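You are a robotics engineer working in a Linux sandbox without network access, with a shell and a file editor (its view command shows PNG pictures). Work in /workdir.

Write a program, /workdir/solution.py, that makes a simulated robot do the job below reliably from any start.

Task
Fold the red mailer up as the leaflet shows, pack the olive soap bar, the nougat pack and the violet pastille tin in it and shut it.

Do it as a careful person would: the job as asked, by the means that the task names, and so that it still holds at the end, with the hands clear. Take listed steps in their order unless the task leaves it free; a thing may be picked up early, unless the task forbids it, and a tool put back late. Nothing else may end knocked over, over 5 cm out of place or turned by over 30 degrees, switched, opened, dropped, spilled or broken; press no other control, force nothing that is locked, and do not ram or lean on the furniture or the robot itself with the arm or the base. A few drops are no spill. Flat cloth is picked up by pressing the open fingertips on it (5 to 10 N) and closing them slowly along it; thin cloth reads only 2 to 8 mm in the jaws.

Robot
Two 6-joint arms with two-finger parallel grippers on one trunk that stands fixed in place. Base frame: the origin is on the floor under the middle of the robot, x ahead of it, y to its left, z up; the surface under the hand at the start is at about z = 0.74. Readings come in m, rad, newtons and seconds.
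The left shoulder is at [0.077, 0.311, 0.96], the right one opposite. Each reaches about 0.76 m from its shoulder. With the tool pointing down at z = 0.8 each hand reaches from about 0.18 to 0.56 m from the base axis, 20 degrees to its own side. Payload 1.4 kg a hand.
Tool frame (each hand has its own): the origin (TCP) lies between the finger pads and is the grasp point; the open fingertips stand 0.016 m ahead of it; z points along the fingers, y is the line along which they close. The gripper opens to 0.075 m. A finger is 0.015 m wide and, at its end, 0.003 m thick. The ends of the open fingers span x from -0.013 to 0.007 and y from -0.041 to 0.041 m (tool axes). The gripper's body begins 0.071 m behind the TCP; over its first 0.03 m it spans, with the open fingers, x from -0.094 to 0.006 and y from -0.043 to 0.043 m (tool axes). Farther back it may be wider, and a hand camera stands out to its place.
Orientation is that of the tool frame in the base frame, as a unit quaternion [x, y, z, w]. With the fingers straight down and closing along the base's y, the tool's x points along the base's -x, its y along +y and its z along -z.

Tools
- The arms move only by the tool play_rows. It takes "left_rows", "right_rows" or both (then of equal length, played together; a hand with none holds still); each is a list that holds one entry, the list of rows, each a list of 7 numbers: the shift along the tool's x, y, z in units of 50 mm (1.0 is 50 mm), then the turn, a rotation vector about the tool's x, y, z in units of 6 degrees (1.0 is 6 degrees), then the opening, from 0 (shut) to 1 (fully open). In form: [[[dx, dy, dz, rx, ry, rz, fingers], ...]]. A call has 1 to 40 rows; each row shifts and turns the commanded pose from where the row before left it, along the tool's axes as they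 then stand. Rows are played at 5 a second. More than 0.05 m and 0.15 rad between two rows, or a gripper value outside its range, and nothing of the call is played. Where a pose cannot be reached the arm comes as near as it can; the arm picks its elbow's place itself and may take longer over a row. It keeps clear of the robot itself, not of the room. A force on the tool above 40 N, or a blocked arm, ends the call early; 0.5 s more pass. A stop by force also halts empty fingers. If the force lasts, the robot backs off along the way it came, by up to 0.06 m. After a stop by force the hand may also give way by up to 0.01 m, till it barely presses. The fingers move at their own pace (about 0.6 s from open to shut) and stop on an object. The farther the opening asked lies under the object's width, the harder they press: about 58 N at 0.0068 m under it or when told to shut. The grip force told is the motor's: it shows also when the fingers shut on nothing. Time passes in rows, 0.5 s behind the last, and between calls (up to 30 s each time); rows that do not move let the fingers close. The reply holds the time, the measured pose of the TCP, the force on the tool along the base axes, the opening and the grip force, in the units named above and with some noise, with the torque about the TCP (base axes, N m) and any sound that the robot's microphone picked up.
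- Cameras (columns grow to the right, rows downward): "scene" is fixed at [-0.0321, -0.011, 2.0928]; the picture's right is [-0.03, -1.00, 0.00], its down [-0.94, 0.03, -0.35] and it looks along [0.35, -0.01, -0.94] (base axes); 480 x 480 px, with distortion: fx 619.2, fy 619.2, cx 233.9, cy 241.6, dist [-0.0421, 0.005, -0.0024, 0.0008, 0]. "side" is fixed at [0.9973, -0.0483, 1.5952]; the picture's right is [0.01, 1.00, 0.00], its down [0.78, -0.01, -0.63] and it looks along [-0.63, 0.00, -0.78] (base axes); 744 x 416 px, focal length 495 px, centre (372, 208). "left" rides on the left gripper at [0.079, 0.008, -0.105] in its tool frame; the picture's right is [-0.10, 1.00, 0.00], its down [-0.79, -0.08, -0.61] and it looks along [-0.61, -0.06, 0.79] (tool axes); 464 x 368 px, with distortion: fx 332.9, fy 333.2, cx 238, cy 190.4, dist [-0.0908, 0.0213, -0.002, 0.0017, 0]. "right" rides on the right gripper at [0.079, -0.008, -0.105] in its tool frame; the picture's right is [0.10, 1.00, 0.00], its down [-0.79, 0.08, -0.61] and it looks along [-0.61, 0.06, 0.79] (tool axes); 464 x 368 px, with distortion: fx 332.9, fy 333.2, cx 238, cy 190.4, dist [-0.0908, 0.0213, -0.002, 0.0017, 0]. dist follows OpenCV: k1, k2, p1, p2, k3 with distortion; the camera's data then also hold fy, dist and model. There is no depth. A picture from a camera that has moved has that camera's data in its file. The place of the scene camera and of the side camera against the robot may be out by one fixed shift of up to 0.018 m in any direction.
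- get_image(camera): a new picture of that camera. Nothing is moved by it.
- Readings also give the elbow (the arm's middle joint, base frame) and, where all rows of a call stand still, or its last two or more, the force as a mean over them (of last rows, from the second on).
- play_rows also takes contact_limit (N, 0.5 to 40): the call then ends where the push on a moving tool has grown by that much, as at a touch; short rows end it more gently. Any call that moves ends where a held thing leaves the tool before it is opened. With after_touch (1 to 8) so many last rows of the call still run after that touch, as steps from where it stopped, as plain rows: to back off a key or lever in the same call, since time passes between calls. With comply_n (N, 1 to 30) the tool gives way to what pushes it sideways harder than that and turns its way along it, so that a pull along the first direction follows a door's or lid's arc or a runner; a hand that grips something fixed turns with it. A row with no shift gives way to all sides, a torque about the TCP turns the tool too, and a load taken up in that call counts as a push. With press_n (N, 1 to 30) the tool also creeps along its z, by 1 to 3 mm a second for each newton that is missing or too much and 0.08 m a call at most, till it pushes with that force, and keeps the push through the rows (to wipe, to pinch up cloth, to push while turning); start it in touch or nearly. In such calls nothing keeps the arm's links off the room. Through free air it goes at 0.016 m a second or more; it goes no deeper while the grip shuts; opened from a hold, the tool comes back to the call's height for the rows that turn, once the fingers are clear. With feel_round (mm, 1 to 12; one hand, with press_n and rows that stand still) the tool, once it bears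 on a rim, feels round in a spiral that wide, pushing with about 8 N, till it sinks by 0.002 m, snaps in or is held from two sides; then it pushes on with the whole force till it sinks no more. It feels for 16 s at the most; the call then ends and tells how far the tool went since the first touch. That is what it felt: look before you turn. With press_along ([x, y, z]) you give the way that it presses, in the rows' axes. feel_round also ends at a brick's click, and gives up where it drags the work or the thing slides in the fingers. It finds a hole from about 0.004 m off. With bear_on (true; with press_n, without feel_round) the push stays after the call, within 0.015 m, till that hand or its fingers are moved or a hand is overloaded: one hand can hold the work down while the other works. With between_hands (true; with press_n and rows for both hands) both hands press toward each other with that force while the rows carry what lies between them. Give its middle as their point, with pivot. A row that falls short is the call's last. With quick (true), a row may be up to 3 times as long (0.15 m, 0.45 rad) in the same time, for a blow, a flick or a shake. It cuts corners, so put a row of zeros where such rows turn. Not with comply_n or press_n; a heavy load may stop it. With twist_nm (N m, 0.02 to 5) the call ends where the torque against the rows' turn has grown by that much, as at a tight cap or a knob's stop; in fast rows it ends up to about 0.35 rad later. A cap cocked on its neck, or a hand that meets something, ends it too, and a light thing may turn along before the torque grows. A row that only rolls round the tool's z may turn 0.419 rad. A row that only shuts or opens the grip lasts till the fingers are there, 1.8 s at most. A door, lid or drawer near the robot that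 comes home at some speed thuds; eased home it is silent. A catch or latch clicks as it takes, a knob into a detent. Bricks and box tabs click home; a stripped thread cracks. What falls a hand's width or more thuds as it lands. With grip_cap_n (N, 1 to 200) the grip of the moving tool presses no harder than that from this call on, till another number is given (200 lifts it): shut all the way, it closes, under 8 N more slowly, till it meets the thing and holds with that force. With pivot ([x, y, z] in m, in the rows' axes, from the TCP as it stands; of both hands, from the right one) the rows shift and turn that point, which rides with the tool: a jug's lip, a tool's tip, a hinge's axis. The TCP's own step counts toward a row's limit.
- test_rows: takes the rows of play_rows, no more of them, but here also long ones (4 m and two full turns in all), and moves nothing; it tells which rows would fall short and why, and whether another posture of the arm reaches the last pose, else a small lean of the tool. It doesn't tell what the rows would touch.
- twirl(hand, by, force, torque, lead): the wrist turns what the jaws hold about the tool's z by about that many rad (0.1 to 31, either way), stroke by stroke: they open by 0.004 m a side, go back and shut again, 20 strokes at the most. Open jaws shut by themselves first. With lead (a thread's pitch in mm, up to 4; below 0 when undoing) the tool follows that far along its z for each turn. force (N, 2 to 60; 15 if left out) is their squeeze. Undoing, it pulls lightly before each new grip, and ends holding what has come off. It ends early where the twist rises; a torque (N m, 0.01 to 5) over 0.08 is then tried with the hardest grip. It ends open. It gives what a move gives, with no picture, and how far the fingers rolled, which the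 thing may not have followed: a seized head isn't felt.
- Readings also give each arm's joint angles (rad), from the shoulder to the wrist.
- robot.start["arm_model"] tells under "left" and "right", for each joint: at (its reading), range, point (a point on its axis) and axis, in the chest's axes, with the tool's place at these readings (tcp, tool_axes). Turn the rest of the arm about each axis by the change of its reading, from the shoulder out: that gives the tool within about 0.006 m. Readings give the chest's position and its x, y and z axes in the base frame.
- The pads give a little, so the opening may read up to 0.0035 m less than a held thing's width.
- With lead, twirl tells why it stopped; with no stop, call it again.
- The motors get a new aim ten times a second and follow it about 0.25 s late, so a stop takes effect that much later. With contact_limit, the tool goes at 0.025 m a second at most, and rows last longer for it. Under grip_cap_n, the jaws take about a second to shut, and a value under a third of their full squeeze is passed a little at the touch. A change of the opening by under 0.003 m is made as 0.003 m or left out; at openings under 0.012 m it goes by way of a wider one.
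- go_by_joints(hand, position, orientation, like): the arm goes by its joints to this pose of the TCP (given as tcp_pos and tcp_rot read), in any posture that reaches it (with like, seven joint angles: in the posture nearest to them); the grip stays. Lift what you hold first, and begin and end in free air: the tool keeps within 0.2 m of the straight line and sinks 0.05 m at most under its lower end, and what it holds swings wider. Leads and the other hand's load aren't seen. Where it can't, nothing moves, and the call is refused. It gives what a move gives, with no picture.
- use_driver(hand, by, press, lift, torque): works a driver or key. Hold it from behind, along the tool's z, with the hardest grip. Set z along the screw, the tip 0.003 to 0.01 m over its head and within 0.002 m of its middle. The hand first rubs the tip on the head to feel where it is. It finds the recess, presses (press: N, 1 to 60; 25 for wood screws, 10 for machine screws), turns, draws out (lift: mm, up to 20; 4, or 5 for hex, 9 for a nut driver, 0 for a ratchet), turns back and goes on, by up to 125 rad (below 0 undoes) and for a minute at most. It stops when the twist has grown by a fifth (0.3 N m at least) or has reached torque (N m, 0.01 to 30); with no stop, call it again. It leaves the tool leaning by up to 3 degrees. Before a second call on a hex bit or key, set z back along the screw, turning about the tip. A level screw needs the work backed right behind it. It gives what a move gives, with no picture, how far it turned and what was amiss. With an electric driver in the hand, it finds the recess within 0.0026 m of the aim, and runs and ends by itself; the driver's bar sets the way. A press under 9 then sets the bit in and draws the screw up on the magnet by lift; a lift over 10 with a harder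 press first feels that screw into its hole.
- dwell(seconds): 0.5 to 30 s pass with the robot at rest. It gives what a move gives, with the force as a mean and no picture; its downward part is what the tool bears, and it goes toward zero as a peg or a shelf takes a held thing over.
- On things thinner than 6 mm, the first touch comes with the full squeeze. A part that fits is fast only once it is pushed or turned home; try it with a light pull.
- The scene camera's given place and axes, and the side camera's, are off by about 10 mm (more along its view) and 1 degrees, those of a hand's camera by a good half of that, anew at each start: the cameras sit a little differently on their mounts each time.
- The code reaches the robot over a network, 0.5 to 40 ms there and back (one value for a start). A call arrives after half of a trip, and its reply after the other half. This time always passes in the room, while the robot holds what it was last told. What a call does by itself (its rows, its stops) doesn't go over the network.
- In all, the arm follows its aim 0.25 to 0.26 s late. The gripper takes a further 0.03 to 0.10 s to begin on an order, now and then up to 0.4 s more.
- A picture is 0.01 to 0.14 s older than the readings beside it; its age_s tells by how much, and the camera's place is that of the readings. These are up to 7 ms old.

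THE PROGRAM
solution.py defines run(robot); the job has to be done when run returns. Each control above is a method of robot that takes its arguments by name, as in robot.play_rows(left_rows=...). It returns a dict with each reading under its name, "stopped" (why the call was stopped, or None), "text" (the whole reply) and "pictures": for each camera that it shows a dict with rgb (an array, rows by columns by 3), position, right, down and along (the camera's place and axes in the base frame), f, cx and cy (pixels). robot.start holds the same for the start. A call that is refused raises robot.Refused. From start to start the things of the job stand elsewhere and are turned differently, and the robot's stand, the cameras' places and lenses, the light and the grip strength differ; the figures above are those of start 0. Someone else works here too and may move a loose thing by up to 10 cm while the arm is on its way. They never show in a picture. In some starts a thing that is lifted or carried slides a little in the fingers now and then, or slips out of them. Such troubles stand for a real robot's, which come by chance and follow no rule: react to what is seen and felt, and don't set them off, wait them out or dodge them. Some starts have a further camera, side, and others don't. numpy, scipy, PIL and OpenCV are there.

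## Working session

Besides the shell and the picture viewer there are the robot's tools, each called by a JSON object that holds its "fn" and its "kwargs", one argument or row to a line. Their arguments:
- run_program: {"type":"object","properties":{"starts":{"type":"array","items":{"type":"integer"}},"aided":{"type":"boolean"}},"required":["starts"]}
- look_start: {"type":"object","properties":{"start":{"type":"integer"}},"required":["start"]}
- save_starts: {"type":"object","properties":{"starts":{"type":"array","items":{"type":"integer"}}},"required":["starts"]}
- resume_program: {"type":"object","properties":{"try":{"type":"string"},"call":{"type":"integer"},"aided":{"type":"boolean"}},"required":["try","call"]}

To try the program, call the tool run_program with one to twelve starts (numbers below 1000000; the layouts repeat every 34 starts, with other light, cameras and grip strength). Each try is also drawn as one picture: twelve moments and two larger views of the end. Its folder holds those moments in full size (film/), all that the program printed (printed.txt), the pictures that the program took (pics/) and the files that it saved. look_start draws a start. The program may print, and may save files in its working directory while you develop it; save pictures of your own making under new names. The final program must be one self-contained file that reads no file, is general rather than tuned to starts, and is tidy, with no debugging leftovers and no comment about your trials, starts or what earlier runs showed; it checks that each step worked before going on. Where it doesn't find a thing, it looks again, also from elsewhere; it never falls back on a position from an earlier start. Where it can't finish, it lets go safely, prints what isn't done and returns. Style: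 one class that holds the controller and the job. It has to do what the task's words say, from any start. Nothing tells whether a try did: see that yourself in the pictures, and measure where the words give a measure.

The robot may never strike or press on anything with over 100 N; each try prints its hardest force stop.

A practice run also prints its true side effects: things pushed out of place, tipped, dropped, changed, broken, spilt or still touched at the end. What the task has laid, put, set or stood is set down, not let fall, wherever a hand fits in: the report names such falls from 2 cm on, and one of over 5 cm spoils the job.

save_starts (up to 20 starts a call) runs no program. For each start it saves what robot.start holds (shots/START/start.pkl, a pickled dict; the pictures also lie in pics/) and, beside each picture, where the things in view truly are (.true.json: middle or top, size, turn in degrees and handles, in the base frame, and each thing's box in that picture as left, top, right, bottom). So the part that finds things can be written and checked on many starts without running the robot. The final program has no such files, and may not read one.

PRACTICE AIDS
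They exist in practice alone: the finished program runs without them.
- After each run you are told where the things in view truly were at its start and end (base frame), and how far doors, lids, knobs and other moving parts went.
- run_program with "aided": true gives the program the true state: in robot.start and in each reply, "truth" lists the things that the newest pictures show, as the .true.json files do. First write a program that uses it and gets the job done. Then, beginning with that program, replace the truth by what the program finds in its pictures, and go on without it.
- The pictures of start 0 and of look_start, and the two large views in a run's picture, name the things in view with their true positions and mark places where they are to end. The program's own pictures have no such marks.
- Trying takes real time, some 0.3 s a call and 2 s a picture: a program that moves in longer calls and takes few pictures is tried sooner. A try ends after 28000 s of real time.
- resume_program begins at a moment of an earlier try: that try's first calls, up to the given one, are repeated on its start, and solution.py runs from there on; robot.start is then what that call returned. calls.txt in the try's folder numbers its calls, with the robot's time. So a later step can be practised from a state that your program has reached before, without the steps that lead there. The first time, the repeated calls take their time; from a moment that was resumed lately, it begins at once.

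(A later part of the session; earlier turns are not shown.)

```bash
cd /workdir && wc -l src/*.py && cat src/25_table.py
```

```text
   172 src/00_head.py
   201 src/10_arm.py
    22 src/15_hand.py
   110 src/17_route.py
   211 src/20_see.py
    95 src/22_track.py
   123 src/25_table.py
   144 src/30_cal.py
   226 src/40_fold.py
    62 src/42_plan.py
   195 src/45_goods.py
   294 src/50_steps.py
   107 src/60_job.py
  1962 total

    # ------------------------------------------------------------------ the table and the goods

    def survey(self, views):
        """Finds the bare strip of table round the blank: its near, left and right ends and the leaflet's foot."""
        cell = 0.004
        xs, ys = np.arange(0.08, 1.0, cell), np.arange(-0.7, 0.7, cell)
        bare = np.zeros((len(xs), len(ys)))
        for view in views:
            red_green, green_blue, green = np.moveaxis(view['colour'], -1, 0)
            off = np.maximum(np.abs(red_green) / 0.08, np.abs(green_blue) / 0.12)
            votes = 0.9 * ((off < 1) & (np.abs(green) < 0.45)) - 1.1 * ((off > 1.7) | (green < -1.1))
            bare += self.from_above(view, votes * ~(view['red'] | view['hidden']), xs, ys)

        def end(votes, start, way):
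            """The index up to which the votes, counted from a start, are most for bare table."""
            return start + way * int(np.cumsum(votes[start::way]).argmax())

        i, j = np.searchsorted(xs, self.at(0.04, 0, 0)[0]), np.searchsorted(ys, self.at(0.04, 0, 0)[1])
        rows = slice(i - 15, i + 35)
        for _ in range(2):
            right, left = (end(bare[rows].sum(axis=0), j, way) for way in (-1, 1))
            near = end(bare[:, right:left].sum(axis=1), i, -1)
            rows = slice(near, i + 35)
        self.near, self.left, self.right = xs[near], ys[left], ys[right]
        beyond = cv2.blur(bare, (5, 1))
        foot = np.array([xs[end(beyond[:, k] + 0.05, i, 1)] for k in range(right, left + 1)])
        self.far = np.stack([ys[right:left + 1], minimum_filter(median_filter(foot, 41), 5)], axis=1)

    def room_on_table(self, points):
        """How far points keep from the table's near and left edges, from the mat and from the leaflet."""
        x, y = points[..., 0], points[..., 1]
        return np.array([x - self.near, self.left - y, y - self.right, np.interp(y, *self.far.T) - x])

    def clutter(self, without=None):
        """Points on what stands about: the parts on the mat, the leaflets that lean back behind, and the goods."""
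        x, y = np.meshgrid(np.arange(self.near, 0.9, 0.008), np.arange(-0.72, 0.5, 0.008))
        foot = np.where(y < self.right, self.near + 0.4, np.interp(y, *self.far.T))
        mat = y < self.right
        for pose in self.goods.values():
            mat &= np.hypot(x - pose[0], y - pose[1]) > 0.07
        height = np.maximum(0.068 * mat, np.minimum(2 * (x - foot), 0.27) * (y < self.left))
        points = [np.stack([x, y, TABLE + height * part], axis=-1)[height > 0] for part in (0.3, 0.65, 1)]
        for name, pose in self.goods.items():
            outline = self.outline(name, pose)
            points += [np.linspace(outline, outline.mean(axis=0), 4).reshape(-1, 3)] * (name != without)
        return np.vstack(points)

    @staticmethod
    def outline(name, pose, top=THICK):
        """Points round the top face of one of the goods at a pose (x, y, heading of its length)."""
        width, length, _ = GOODS[name]
        around = np.arange(24) * np.pi / 12
        ring = np.stack([np.cos(around), np.sin(around)], axis=1)
        if width != length:
            ring /= np.abs(ring).max(axis=1)[:, None]
        return np.c_[ring * [length / 2, width / 2], np.zeros(24)] @ turn('z', pose[2]).T + [*pose[:2], TABLE + top]

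    def likeness(name, view, inside):
        """For each pixel, from -1 to 1, how much it looks like one of the goods; 0 where the robot is in the way.

        Inside the box no table shows, and the red card tints the goods."""
        def distance(colours):
            return np.min([np.linalg.norm((view['colour'] - colour) * [1, 0.8, 0.15], axis=-1) for colour in colours], axis=0)

        tints = np.outer(range(1 + 2 * inside), [0.1, -0.02, -0.3])
        others = [(0.61, -0.26, -0.5), (0.9, -0.15, -1.3)] if inside else [
            (0, 0, 0), (0, 0, -0.6), (0.3, -0.13, -0.3), (0.61, -0.26, -0.5), (-0.24, -0.38, -0.8), (-0.23, -0.35, 0.5),
            (-0.55, -0.9, -0.7)]
        mine = distance([colour + tint for colour in GOODS[name][2] for tint in tints])
        rest = distance(others + [GOODS[other][2][0] + tint for other in GOODS if other != name for tint in tints])
        return np.clip(2 * (rest - mine) / (rest + mine), -1, 1) * ~view['hidden']

    def screened(self, view, point):
        """Where in a view the panels are that stand between the camera and a point."""
        return self.silhouette(view, {name: (axes, origin) for name, (axes, origin) in self.frames().items()
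                                      if (view['place'] - origin) @ axes[:, 2] * ((point - origin) @ axes[:, 2]) < 0}) > 0

    def mouth(self, view):
        """Where in a view the open top of the box is."""
        corners = np.array([self.at(a * 0.051, b * 0.084, 0.064) for a, b in ((1, 1), (1, -1), (-1, -1), (-1, 1))])
        return cv2.fillConvexPoly(np.zeros(view['red'].shape, 'u1'), np.round(self.project(view, corners)).astype('i'), 1) > 0

    def spot(self, name, views, around=None, inside=False):
        """The pose of one of the goods: on the strip, within 0.13 m of a place, or in the box; None if it doesn't show."""
        cell, half, top = 0.003, 22, THICK + CARD * inside
        low, high = ([self.near, self.right], [self.near + 0.5, self.left]) if around is None else (
            around[:2] - 0.13, around[:2] + 0.13)
        xs, ys = (np.arange(a - half * cell, b + half * cell, cell) for a, b in zip(low, high))
        images = [self.likeness(name, view, inside) * (self.mouth(view) if inside else 1) for view in views]
        if around is not None:
            images = [image * ~self.screened(view, np.r_[around[:2], TABLE + top]) for view, image in zip(views, images)]
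        evidence = np.sum([self.from_above(view, image, xs, ys, top) for view, image in zip(views, images)], axis=0)
        room = self.room_on_table(np.stack(np.meshgrid(xs, ys, indexing='ij'), axis=-1))
        evidence = np.where((room.min(axis=0) > -0.025) & (room[3] > 0.01), evidence, np.minimum(evidence, 0)).astype('f')
        best = (0.15 * GOODS[name][0] * GOODS[name][1] / cell ** 2, None)
        for heading in range(0, 180, 10):
            shape = np.zeros((2 * half + 1,) * 2, 'f')
            cv2.fillPoly(shape, [np.round(self.outline(name, (0, 0, heading))[:, 1::-1] / cell + half).astype('i')], 1)
            rim = cv2.dilate(shape, np.ones((7, 7), 'u1')) - shape
            scores = (cv2.matchTemplate(evidence, shape, cv2.TM_CCORR)
                      - cv2.matchTemplate(np.maximum(evidence, 0), rim, cv2.TM_CCORR))
            _, score, _, (j, i) = cv2.minMaxLoc(scores)
            if score > best[0]:
                best = (score, np.array([xs[i + half], ys[j + half], heading]))
        if best[1] is None:
            return None
        xs, ys = (np.arange(-0.075, 0.075, 0.0015) + centre for centre in best[1][:2])
        grid = np.stack([*np.meshgrid(xs, ys, indexing='ij'), np.ones((len(xs), len(ys)))], axis=-1).astype('f')
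        images = [self.from_above(view, image, xs, ys, top) for view, image in zip(views, images)]

        def shapes(pose):
            upper, lower = self.outline(name, pose, top), self.outline(name, pose, top - THICK)
            for view in views:
                cast = lower + (view['place'] - lower) * THICK / (view['place'][2] - lower[0, 2])
                faces = ConvexHull(np.vstack([upper, cast])[:, :2]).equations.astype('f')
                yield np.clip(0.5 - (grid @ faces.T).max(axis=-1) / 0.003, 0, 1)

        pose = minimize(lambda pose: -sum((shape * image).sum() for shape, image in zip(shapes(pose), images)), best[1],
                        method='Nelder-Mead', options=dict(
                            initial_simplex=best[1] + np.vstack([np.zeros(3), np.diag([0.004, 0.004, 7])]), maxfev=70)).x
        shown = max((shape * np.sign(image)).sum() / shape.sum() for shape, image in zip(shapes(pose), images))
        return pose if shown > 0.35 else None
```

```bash
cd /workdir && cat src/00_head.py src/10_arm.py src/15_hand.py
```

```text
"""Folds the red mailer as its leaflet shows, packs the three goods into it and shuts it.

Places on the mailer are given in its own frame: a runs from the middle of the floor toward the lid, b to the left,
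z up from the table. Angles are in degrees unless they are joint angles.
"""
import collections
import contextlib
import functools
import itertools
import re

import cv2
import numpy as np
from scipy.ndimage import binary_fill_holes, distance_transform_edt, map_coordinates, median_filter, minimum_filter
from scipy.optimize import least_squares, minimize
from scipy.spatial import ConvexHull, KDTree
from scipy.spatial.transform import Rotation

TABLE = 0.74
CARD = 0.003
SIDE = {'left': 1.0, 'right': -1.0}
OTHER = {'left': 'right', 'right': 'left'}

# The arm: joint ranges (the elbow is never quite stretched), link masses (kg), the motors' stiffness (N m per rad), and
# how far each joint gives under load unseen by its motor (rad per N m).
JOINT_LOW = np.array([-2.583, -1.536, 0.55, -1.536, 0.035, -2.059])
JOINT_HIGH = np.array([3.019, 2.059, 3.054, 1.536, 3.107, 2.059])
LINK_MASS = np.array([1.2, 1.0, 0.4, 0.8])
JOINT_STIFFNESS = np.array([55.0, 78.0, 54.0, 14.0, 11.5, 11.5])
JOINT_GIVE = np.radians([0.0, 0.06, 0.1, 0.35, 0.0, 0.0])
ON_ARM = np.insert(np.eye(5)[1:], 1, [(0, 0.6, 0.4, 0, 0), (0, 0.3, 0.7, 0, 0)], axis=0)
TOOL_DOWN = np.diag([-1.0, 1.0, -1.0])
TIP = np.array([0.001, 0.0, 0.016])
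WRIST_TO_TIP = np.array([0.044, 0.0, 0.1663]) + TIP
JAW = 0.075
FREE = np.zeros(3)
UP = np.array([0.0, 0.0, 1.0])

# The goods: width and length, and their colours against the table's (log of red/green, green/blue and green).
GOODS = {
    'soap bar': (0.046, 0.07, [(-0.28, 0.14, 0.0)]),
    'pastille tin': (0.05, 0.05, [(0.05, -0.62, -0.1), (0.1, -0.95, -0.5)]),
    'nougat pack': (0.032, 0.095, [(-0.15, -0.2, 0.4), (0.13, 0.27, 0.15)]),
}
THICK = 0.017
# How each is packed: its place (a, b) on the floor, the heading of its length, the tool's pitch, the tilt that keeps
# the hand off the walls, and the grip (N). The tuck flap needs room along the front, the wings along the sides.
PACKING = {
    'soap bar': (0.003, 0.046, 0, 33, 18, 10),
    'pastille tin': (-0.017, -0.03, 0, 20, 0, 10),
    'nougat pack': (0.032, -0.027, 90, 18, 22, 6.5),
}
# What each step asks of the place where it is done, in their order: the mailer's possible headings, how far it turns
# from there, how far left of the bare strip's middle it should be, whether the lid stands up, the hand at work, the pose
# of the hand that holds, and the hardest poses of the one at work. A pose is a, b, z (mm), yaw, pitch and roll. A step
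# on the right side is given as its mirror image on the left.
EARS = (range(-16, 17, 4), [0], 0, True, 'left', [(-54, 20, 39, 90, 25, 0), (-54, 20, 109, 90, 25, 0)],
        [(83, 170, 36, 0, 0, -62), (83, 134, 18, 0, 0, -62), (-92, 159, 34, 0, 0, -62)])
WALL = (range(-8, 25, 4), [0], 0, True, 'left', [(-54, -50, 109, 90, 40, 0), (-54, -50, 39, 90, 40, 0)],
        [(8, 235, 2, 18, -12, -12), (107, 162, 153, -10, 0, -62), (-22, 209, 80, 0, 33, -51), (0, 79, 28, 0, 33, 14)])
WING = (range(-12, 21, 4), [0], 0, True, 'left', [(-54, -50, 109, 90, 40, 0), (-54, -50, 39, 90, 40, 0)],
        [(79, 167, 141, 0, 0, -62), (26, 50, 122, 36, 0, -62), (-8, 170, 165, 16, 0, -62)])
STATIONS = {
    'blank': (range(-78, -53, 4), [-8, 8], 0.06, False, 'left', [(139, -26, 73, 90, 22, 40), (97, 0, 3, 90, 22, 40)],
              [(-135, 30, 2, 72, -12, -12), (-109, 15, 44, 72, -12, -12), (-72, 23, 6, 71, -8, -16), (-88, 22, 58, 91, 37, -41),
               (96, 19, 164, 90, 38, -30)]),
    'overbend': (range(-115, -94, 5), [0, 15, 30, 45], 0.06, False, 'left', [], [(-22, 30, 22, 90, 38, 57), (-54, 30, 39, 90, 38, 0)]),
    'back': (range(-40, -14, 5), [-45, -30, -15, 0, 15], 0.03, False, 'right', [(0, 196, 83, 0, 15, 0), (0, 196, 3, 0, 15, 0)],
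             [(181, -160, 89, 10, 0, 62), (187, -85, 80, 10, 0, 62), (-14, -40, 45, 10, 0, 35)]),
    'left ears': EARS, 'right ears': EARS, 'right wall': WALL, 'left wall': WALL,
    'packing': (range(-12, 13, 4), [0], 0, True, 'left', [(32, -21, 25, 90, 18, -22), (13, -21, 108, 90, 18, -22)],
                [(0, 51, 25, 0, 33, 18), (0, 35, 108, 0, 33, 18), (-19, -25, 100, 0, 20, 0)]),
    'left wing': WING, 'right wing': WING,
    'lid': (range(-8, 17, 4), [0], 0, False, 'left', [], [(54, 56, 238, -90, 36, 0), (42, 15, 172, -90, 36, 78), (-10, 15, 161, -90, 36, 73)]),
}


def turn(axis, degrees):
    """Rotation matrix about an axis, given as 'x', 'y', 'z' or a unit vector."""
    axis = np.eye(3)['xyz'.index(axis)] if isinstance(axis, str) else np.asarray(axis, float)
    return cv2.Rodrigues(axis * np.radians(degrees))[0]


def about(axis, angles):
    """Rotation matrices about axis 0, 1 or 2, one for each of the angles (rad)."""
    i, j = (axis + 1) % 3, (axis + 2) % 3
    matrices = np.zeros((*np.shape(angles), 3, 3))
    matrices[..., axis, axis] = 1
    matrices[..., i, i] = matrices[..., j, j] = np.cos(angles)
    matrices[..., j, i] = np.sin(angles)
    matrices[..., i, j] = -matrices[..., j, i]
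    return matrices


def spin(vector):
    """Rotation matrix of a rotation vector."""
    return cv2.Rodrigues(np.asarray(vector, float))[0]


def spin_of(matrix):
    """Rotation vector of a rotation matrix."""
    return Rotation.from_matrix(matrix).as_rotvec()


def wrap(degrees, period=360.0):
    return (degrees + period / 2) % period - period / 2


def cutting_pattern():
    """Each panel's parent, the way (a, b) it points from its crease, the crease's place and its outline, in metres."""
    def whole(half):
        return half + [(a, -b) for a, b in reversed(half) if b]

    notch = [(-106.6, 0), (-108.3, 6), (-112.6, 9.6), (-117.2, 10.5)]
    panels = {
        'floor': (None, (-1, 0), -54, whole([(-54, 93.3), (54, 93.3)])),
        'front': ('floor', (-1, 0), 54, whole(notch + [(-117.2, 90), (-54, 90)])),
        'back': ('floor', (1, 0), 54, whole([(54, 90), (117, 90)])),
        'lid': ('back', (1, 0), 117, whole([(117, 82), (221.6, 82)])),
        'flap': ('lid', (1, 0), 221.6,
                 whole([(221.6, 77.7), (259, 77.7), (270, 74.2), (277.3, 65.6), (279.5, 56.4)])),
    }
    ear = [(56.8, 90), (56.8, 136), (61, 140.1), (99.3, 140.1), (113.6, 114.8), (115.2, 90)]
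    halves = {
        'front ear': ('front', 90, [(-a, b) for a, b in ear]),
        'back ear': ('back', 90, ear),
        'outer': ('floor', 93.3, [(-55.8, 93.3), (-55.8, 157.5), (55.8, 157.5), (55.8, 93.3)]),
        'top': ('{} outer', 156.3, [(-51.8, 156.3), (-51.6, 163), (51.6, 163), (51.8, 156.3)]),
        'inner': ('{} top', 163, [(-51.6, 163), (-48.5, 223.8), (48.5, 223.8), (51.6, 163)]),
        'wing': ('lid', 82, [(118.3, 82), (119.7, 90), (124.8, 101), (134, 113.2), (148, 125.8), (164.2, 136.3),
                             (197, 136.3), (216, 82)]),
    }
    for (side, sign), (name, (parent, crease, outline)) in itertools.product(SIDE.items(), halves.items()):
        panels[f'{side} {name}'] = (parent.format(side), (0, sign), crease, [(a, sign * b) for a, b in outline])
    return {name: (parent, np.array([*way, 0.0]), crease / 1000, np.array([(a, b, 0.0) for a, b in outline]) / 1000)
            for name, (parent, way, crease, outline) in panels.items()}


PANELS = cutting_pattern()


class Hindered(Exception):
    """One attempt at a step went wrong."""


class MailerJob:
    def __init__(self, robot):
        self.robot = robot
        self.reading = robot.start
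        self.offset = {hand: np.zeros(6) for hand in SIDE}
        self.base = {hand: (np.zeros(3), np.eye(3)) for hand in SIDE}
        self.sent = {hand: self.read_pose(hand) for hand in SIDE}
        self.trim = dict.fromkeys(SIDE, np.zeros(6))
        self.goal = {hand: (*self.pose(hand), self.width(hand) / JAW, FREE) for hand in SIDE}
        self.stations = {}
        self.seating = None
        self.load = None
        self.latched = dict.fromkeys(SIDE, False)
        self.mount = {}
        for name, picture in robot.start['pictures'].items():
            place, axes = self.stated_pose(picture)
            tip, tool = self.read_pose(name) if name in SIDE else (np.zeros(3), np.eye(3))
            self.mount[name] = (tool.T @ (place - tip), tool.T @ axes)
        self.fixed = [name for name in self.mount if name not in SIDE]
        self.box = np.zeros(3)
        self.fold = dict.fromkeys(PANELS, 0.0)
        self.rim = self.rim_points()
        self.wood = {}
        self.near, self.left, self.right, self.far = 0.0, 0.7, -0.7, np.array([(-1.0, 1.2), (1.0, 1.2)])
        self.goods, self.packed = {}, {}
        self.chance = np.random.default_rng(0)

    # ------------------------------------------------------------------ the arms' geometry

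    @staticmethod
    def forward(hand, joints):
        """Fingertip, tool axes and the places of shoulder, elbow, both wrist joints and the motor that juts out there."""
        s, joints = SIDE[hand], np.moveaxis(joints, -1, 0)
        axes = about(2, -s * joints[0])
        shoulder = np.array([0.06, 0.3 * s, 0.96]) + axes @ [0.02, 0, 0]
        axes = axes @ about(1, joints[1])
        elbow = shoulder + axes @ [0, 0, 0.264]
        axes = axes @ about(1, joints[2] - np.pi / 2)
        knuckle = elbow + axes @ [0.245, 0, 0.06]
        axes = axes @ about(1, joints[3] - np.pi / 2)
        wrist, motor = knuckle + axes @ [0, 0, -0.074], knuckle + axes @ [0.085, 0, -0.074]
        axes = axes @ about(0, s * (joints[4] - np.pi / 2)) @ about(2, s * joints[5]) @ TOOL_DOWN
        return wrist + axes @ WRIST_TO_TIP, axes, np.stack([shoulder, elbow, knuckle, wrist, motor], axis=-2)

    @staticmethod
    def inverse(hand, tip, axes):
        """Joint angles for a pose, or for the nearest that the arm stretches to, and by how much (rad) it falls short."""
        s, crook = SIDE[hand], np.arctan2(0.06, 0.245)
        x, y, z = np.moveaxis(tip - axes @ WRIST_TO_TIP - [0.06, 0.3 * s, 0.96], -1, 0)
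        swing = np.arctan2(y, x)
        rest = about(2, -swing) @ axes @ TOOL_DOWN
        pitch = np.arctan2(rest[..., 0, 2], rest[..., 2, 2])
        lean = -np.arcsin(np.clip(rest[..., 1, 2], -1, 1))
        roll = np.arctan2(rest[..., 1, 0], rest[..., 1, 1])
        out, up = np.hypot(x, y) - 0.02 + 0.074 * np.sin(pitch), z + 0.074 * np.cos(pitch)
        upper, lower = 0.264, np.hypot(0.245, 0.06)
        cosine = (out ** 2 + up ** 2 - upper ** 2 - lower ** 2) / (2 * upper * lower)
        bend = np.arccos(np.clip(cosine, -1, np.cos(JOINT_LOW[2] - crook)))
        lift = np.arctan2(out, up) - np.arctan2(lower * np.sin(bend), upper + lower * np.cos(bend))
        joints = [-s * swing, lift, bend + crook, pitch + np.pi - lift - bend - crook, np.pi / 2 + s * lean, s * roll]
        return np.stack(joints, axis=-1), 3 * np.abs(cosine - np.cos(bend))

    def sag(self, hand, joints):
        """How far the links hang beyond their motors under their own weight."""
        _, axes, chain = self.forward(hand, joints)
        chain[..., 4, :] = chain[..., 3, :] + axes @ [0.02, 0, 0.12]
        out = (chain * about(2, -SIDE[hand] * joints[..., 0])[..., None, :, 0]).sum(axis=-1)
        centres, torque = (out[..., :-1] + out[..., 1:]) / 2, np.zeros(joints.shape)
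        for i in range(3):
            torque[..., i + 1] = 9.81 * (centres[..., i:] - out[..., i, None]) @ LINK_MASS[i:]
        return JOINT_GIVE * torque

    def read_joints(self, hand):
        return np.delete(self.reading[f'{hand}_joint angles'], 2)

    def read_pose(self, hand):
        """The fingertip's pose as the motors tell it."""
        return self.forward(hand, self.read_joints(hand))[:2]

    def true_pose(self, hand, joints):
        """The fingertip's true pose at these angles of the motors."""
        tip, axes, _ = self.forward(hand, joints + self.offset[hand] + self.sag(hand, joints))
        shift, tilt = self.base[hand]
        return shift + tilt @ tip, tilt @ axes

    def pose(self, hand):
        return self.true_pose(hand, self.read_joints(hand))

    def motor_joints(self, hand, tip, axes):
        """The motors' angles that bring the fingertip truly to a pose, and the least room (rad) to any limit."""
        shift, tilt = self.base[hand]
        joints, short = self.inverse(hand, (tip - shift) @ tilt, tilt.T @ axes)
        joints = joints - self.offset[hand] - self.sag(hand, joints)
        return joints, np.minimum(joints - JOINT_LOW, JOINT_HIGH - joints).min(axis=-1) - short

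    # ------------------------------------------------------------------ moving

    def take(self, reply):
        if 'left_tcp_pos' in reply:
            self.reading = reply
        if self.seating and 'click' in str(reply.get('heard')):
            self.latched[self.seating] = True
        return reply

    def force(self, hand):
        return np.array(self.reading[f'{hand}_ft_force'])

    def width(self, hand):
        return self.reading[f'{hand}_grip_width']

    def wait(self, seconds):
        self.take(self.robot.dwell(seconds=seconds))

    def command(self, hand, tip, axes, force):
        """The pose to ask of the soft motors so that the fingertip truly comes to this one and pushes with a force."""
        joints = self.motor_joints(hand, tip, axes)[0] + self.trim[hand]
        if np.any(force):
            tip = self.forward(hand, joints)[0]
            torque = np.array([(self.forward(hand, joints + 1e-5 * unit)[0] - tip) @ force for unit in np.eye(6)]) / 1e-5
            joints = joints + torque * (1 / JOINT_STIFFNESS + JOINT_GIVE)
        return self.forward(hand, np.clip(joints, JOINT_LOW + 0.005, JOINT_HIGH - 0.005))[:2]

    def rows(self, paths):
        """For paths of equal length: each hand's rows, the pose that each row asks for, and the pose that it serves."""
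        rows, asked, served = {hand: [] for hand in paths}, {hand: [self.sent[hand]] for hand in paths}, []
        for index, poses in enumerate(zip(*paths.values())):
            steps = []
            for hand, (tip, axes, opening, force) in zip(paths, poses):
                (was_tip, was_axes), (tip, axes) = asked[hand][-1], self.command(hand, tip, axes, force)
                centre = was_tip - was_axes @ TIP
                steps.append((hand, was_axes, centre, was_axes.T @ (tip - axes @ TIP - centre),
                              spin_of(was_axes.T @ axes), float(np.clip(opening, 0, 1))))
            parts = 1 + int(max(max(np.linalg.norm(step[3]) / 0.048, np.linalg.norm(step[4]) / 0.145) for step in steps))
            served += [index] * parts
            for (hand, axes, centre, shift, rotation, opening), part in itertools.product(steps, range(parts)):
                rows[hand].append([*(spin(-rotation * part / parts) @ shift / parts / 0.05).tolist(),
                                   *(np.degrees(rotation) / parts / 6).tolist(), opening])
                turned = axes @ spin(rotation * (part + 1) / parts)
                asked[hand].append((centre + axes @ shift * (part + 1) / parts + turned @ TIP, turned))
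        return rows, asked, served

    def play(self, paths, lives=4, **options):
        """Plays a list of poses (tip, axes, opening, force) for each hand, one a row.

        It goes on after a row that falls short, and where only card has slid from the jaws."""
        length = max(map(len, paths.values()))
        paths = {hand: [(*pose, FREE)[:4] for pose in path + path[-1:] * (length - len(path))]
                 for hand, path in paths.items()}
        rows, asked, served = self.rows(paths)
        for first in range(0, len(served), 40):
            reply = self.take(self.robot.play_rows(**{f'{hand}_rows': [rows[hand][first:first + 40]] for hand in rows},
                                                   **options))
            early = reply['stopped'] or ''.join(re.findall(r'out of reach.*', reply['text']))
            row = re.search(r'row (\d+)', early)
            done = min(first + (int(row[1]) if row else 40), len(served))
            for hand in paths:
                self.sent[hand], self.goal[hand] = asked[hand][done], paths[hand][served[done - 1]]
            if not early:
                continue
            rest = {hand: path[served[done - 1] + 1:] for hand, path in paths.items()}
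            if reply['stopped']:
                self.sent = {hand: self.read_pose(hand) for hand in SIDE}
                rest = {hand: [self.goal[hand], *rest.get(hand, [])] for hand in SIDE}
            if not lives or reply['stopped'] and (self.load or 'left the tool' not in early):
                self.sent = {hand: self.read_pose(hand) for hand in SIDE}
                self.goal = {hand: (*self.pose(hand), self.goal[hand][2], FREE) for hand in SIDE}
                raise Hindered(early)
            if all(rest.values()):
                self.play(rest, lives - 1, **options)
            return

    def line(self, hand, way, step=0.02, swing=6.0):
        """Poses along straight lines through the way's poses; None, or a part left out, keeps what was."""
        tip, axes, opening, force = self.goal[hand]
        path = []
        for pose in way:
            to_tip, to_axes, to_opening, to_force = (
                old if new is None else new for old, new in itertools.zip_longest((tip, axes, opening, force), pose))
            rotation = spin_of(axes.T @ to_axes)
            count = int(np.ceil(max(np.linalg.norm(to_tip - tip) / step, np.linalg.norm(to_force - force) / 4,
                                    np.degrees(np.linalg.norm(rotation)) / swing, 1) - 1e-6))
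            path += [(tip + (to_tip - tip) * t, axes @ spin(rotation * t), opening + (to_opening - opening) * t,
                      force + (to_force - force) * t) for t in np.arange(1, count + 1) / count]
            tip, axes, opening, force = np.array(to_tip, float), to_axes, to_opening, np.array(to_force, float)
        return path

    def move(self, hand, *way, step=0.02, **options):
        self.play({hand: self.line(hand, way, step)}, **options)

    def shift(self, hand, by, step=0.02):
        """Eases off any force and moves the hand straight."""
        self.move(hand, (None, None, None, FREE), (self.goal[hand][0] + by,), step=step)

    def grip(self, hand, opening, **options):
        tip, axes, _, force = self.goal[hand]
        self.play({hand: [(tip, axes, opening, force)] * 2}, **options)

    def settle(self, hand, within=0.0012):
        """In free air: trims the command, joint by joint, till the hand has truly come to its goal."""
        tip, axes = self.goal[hand][:2]
        wanted, before = self.motor_joints(hand, tip, axes)[0], np.inf
        for _ in range(5):
            miss, joints = np.linalg.norm(tip - self.pose(hand)[0]), self.read_joints(hand)
            if miss < within:
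                return
            if miss > 0.018:
                self.sent[hand], self.trim[hand] = self.read_pose(hand), np.zeros(6)
            else:
                stuck = np.abs(joints - before) < 0.0015
                step = wanted - joints + stuck * np.clip(wanted - joints, -0.006, 0.006)
                self.trim[hand] = np.clip(self.trim[hand] + step, -0.05, 0.05)
            before = joints
            self.play({hand: [self.goal[hand]]})
        if np.linalg.norm(tip - self.pose(hand)[0]) > 0.008:
            raise Hindered(f'the {hand} hand does not get to its place')

    def catch_up(self, hand, way, most=8.0):
        """Under load: pushes harder along a way till the hand is at its goal."""
        for _ in range(3):
            lag, force = (self.goal[hand][0] - self.pose(hand)[0]) @ way, self.goal[hand][3]
            if abs(lag) < 0.003 or (force @ way) * np.sign(lag) >= most:
                break
            self.move(hand, (None, None, None, force + way * np.clip(180 * lag, -3, 3)))

    def aim(self, yaw=0.0, pitch=0.0, roll=0.0):
        """Tool axes as lean gives them, in the mailer's frame."""
        return self.lean(yaw + self.box[2], pitch, roll)

    # ------------------------------------------------------------------ the hand's shape

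    @staticmethod
    def finger_points(opening):
        """Points on both fingers, in tool axes from between the tips."""
        back = np.arange(0, 0.0661, 0.003)
        wide = np.interp(back, [0, 0.03, 0.048, 0.06, 0.066], [0.015, 0.036, 0.055, 0.075, 0.098])
        thick = np.interp(back, [0, 0.025, 0.05, 0.066], [0.0025, 0.007, 0.014, 0.021])
        return np.array([(0.005 - w * i, side * (opening * JAW / 2 + t * j + 1e-6), -s)
                         for s, w, t in zip(back, wide, thick) for i in np.linspace(0, 1, 5) for j in (0, 1)
                         for side in (-1, 1)])

    @staticmethod
    @functools.cache
    def body_points():
        """Points on the gripper's body, the wrist and the camera's arm, in tool axes from between the tips."""
        block = itertools.product(np.linspace(-0.095, 0.005, 7), np.linspace(-0.043, 0.043, 6), (-0.075, -0.1, -0.117))
        ring = [(np.cos(t), np.sin(t)) for t in np.arange(8) * np.pi / 4]
        wrist = [(-0.045 + 0.033 * c, 0.033 * s, -z) for c, s in ring for z in (0.135, 0.16, 0.185, 0.21)]
        arm = [(x, 0.02 * c, -0.135 + 0.02 * s) for c, s in ring for x in (0.0, 0.025, 0.05, 0.075, 0.1)]
        return np.array([*block, *wrist, *arm])
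```

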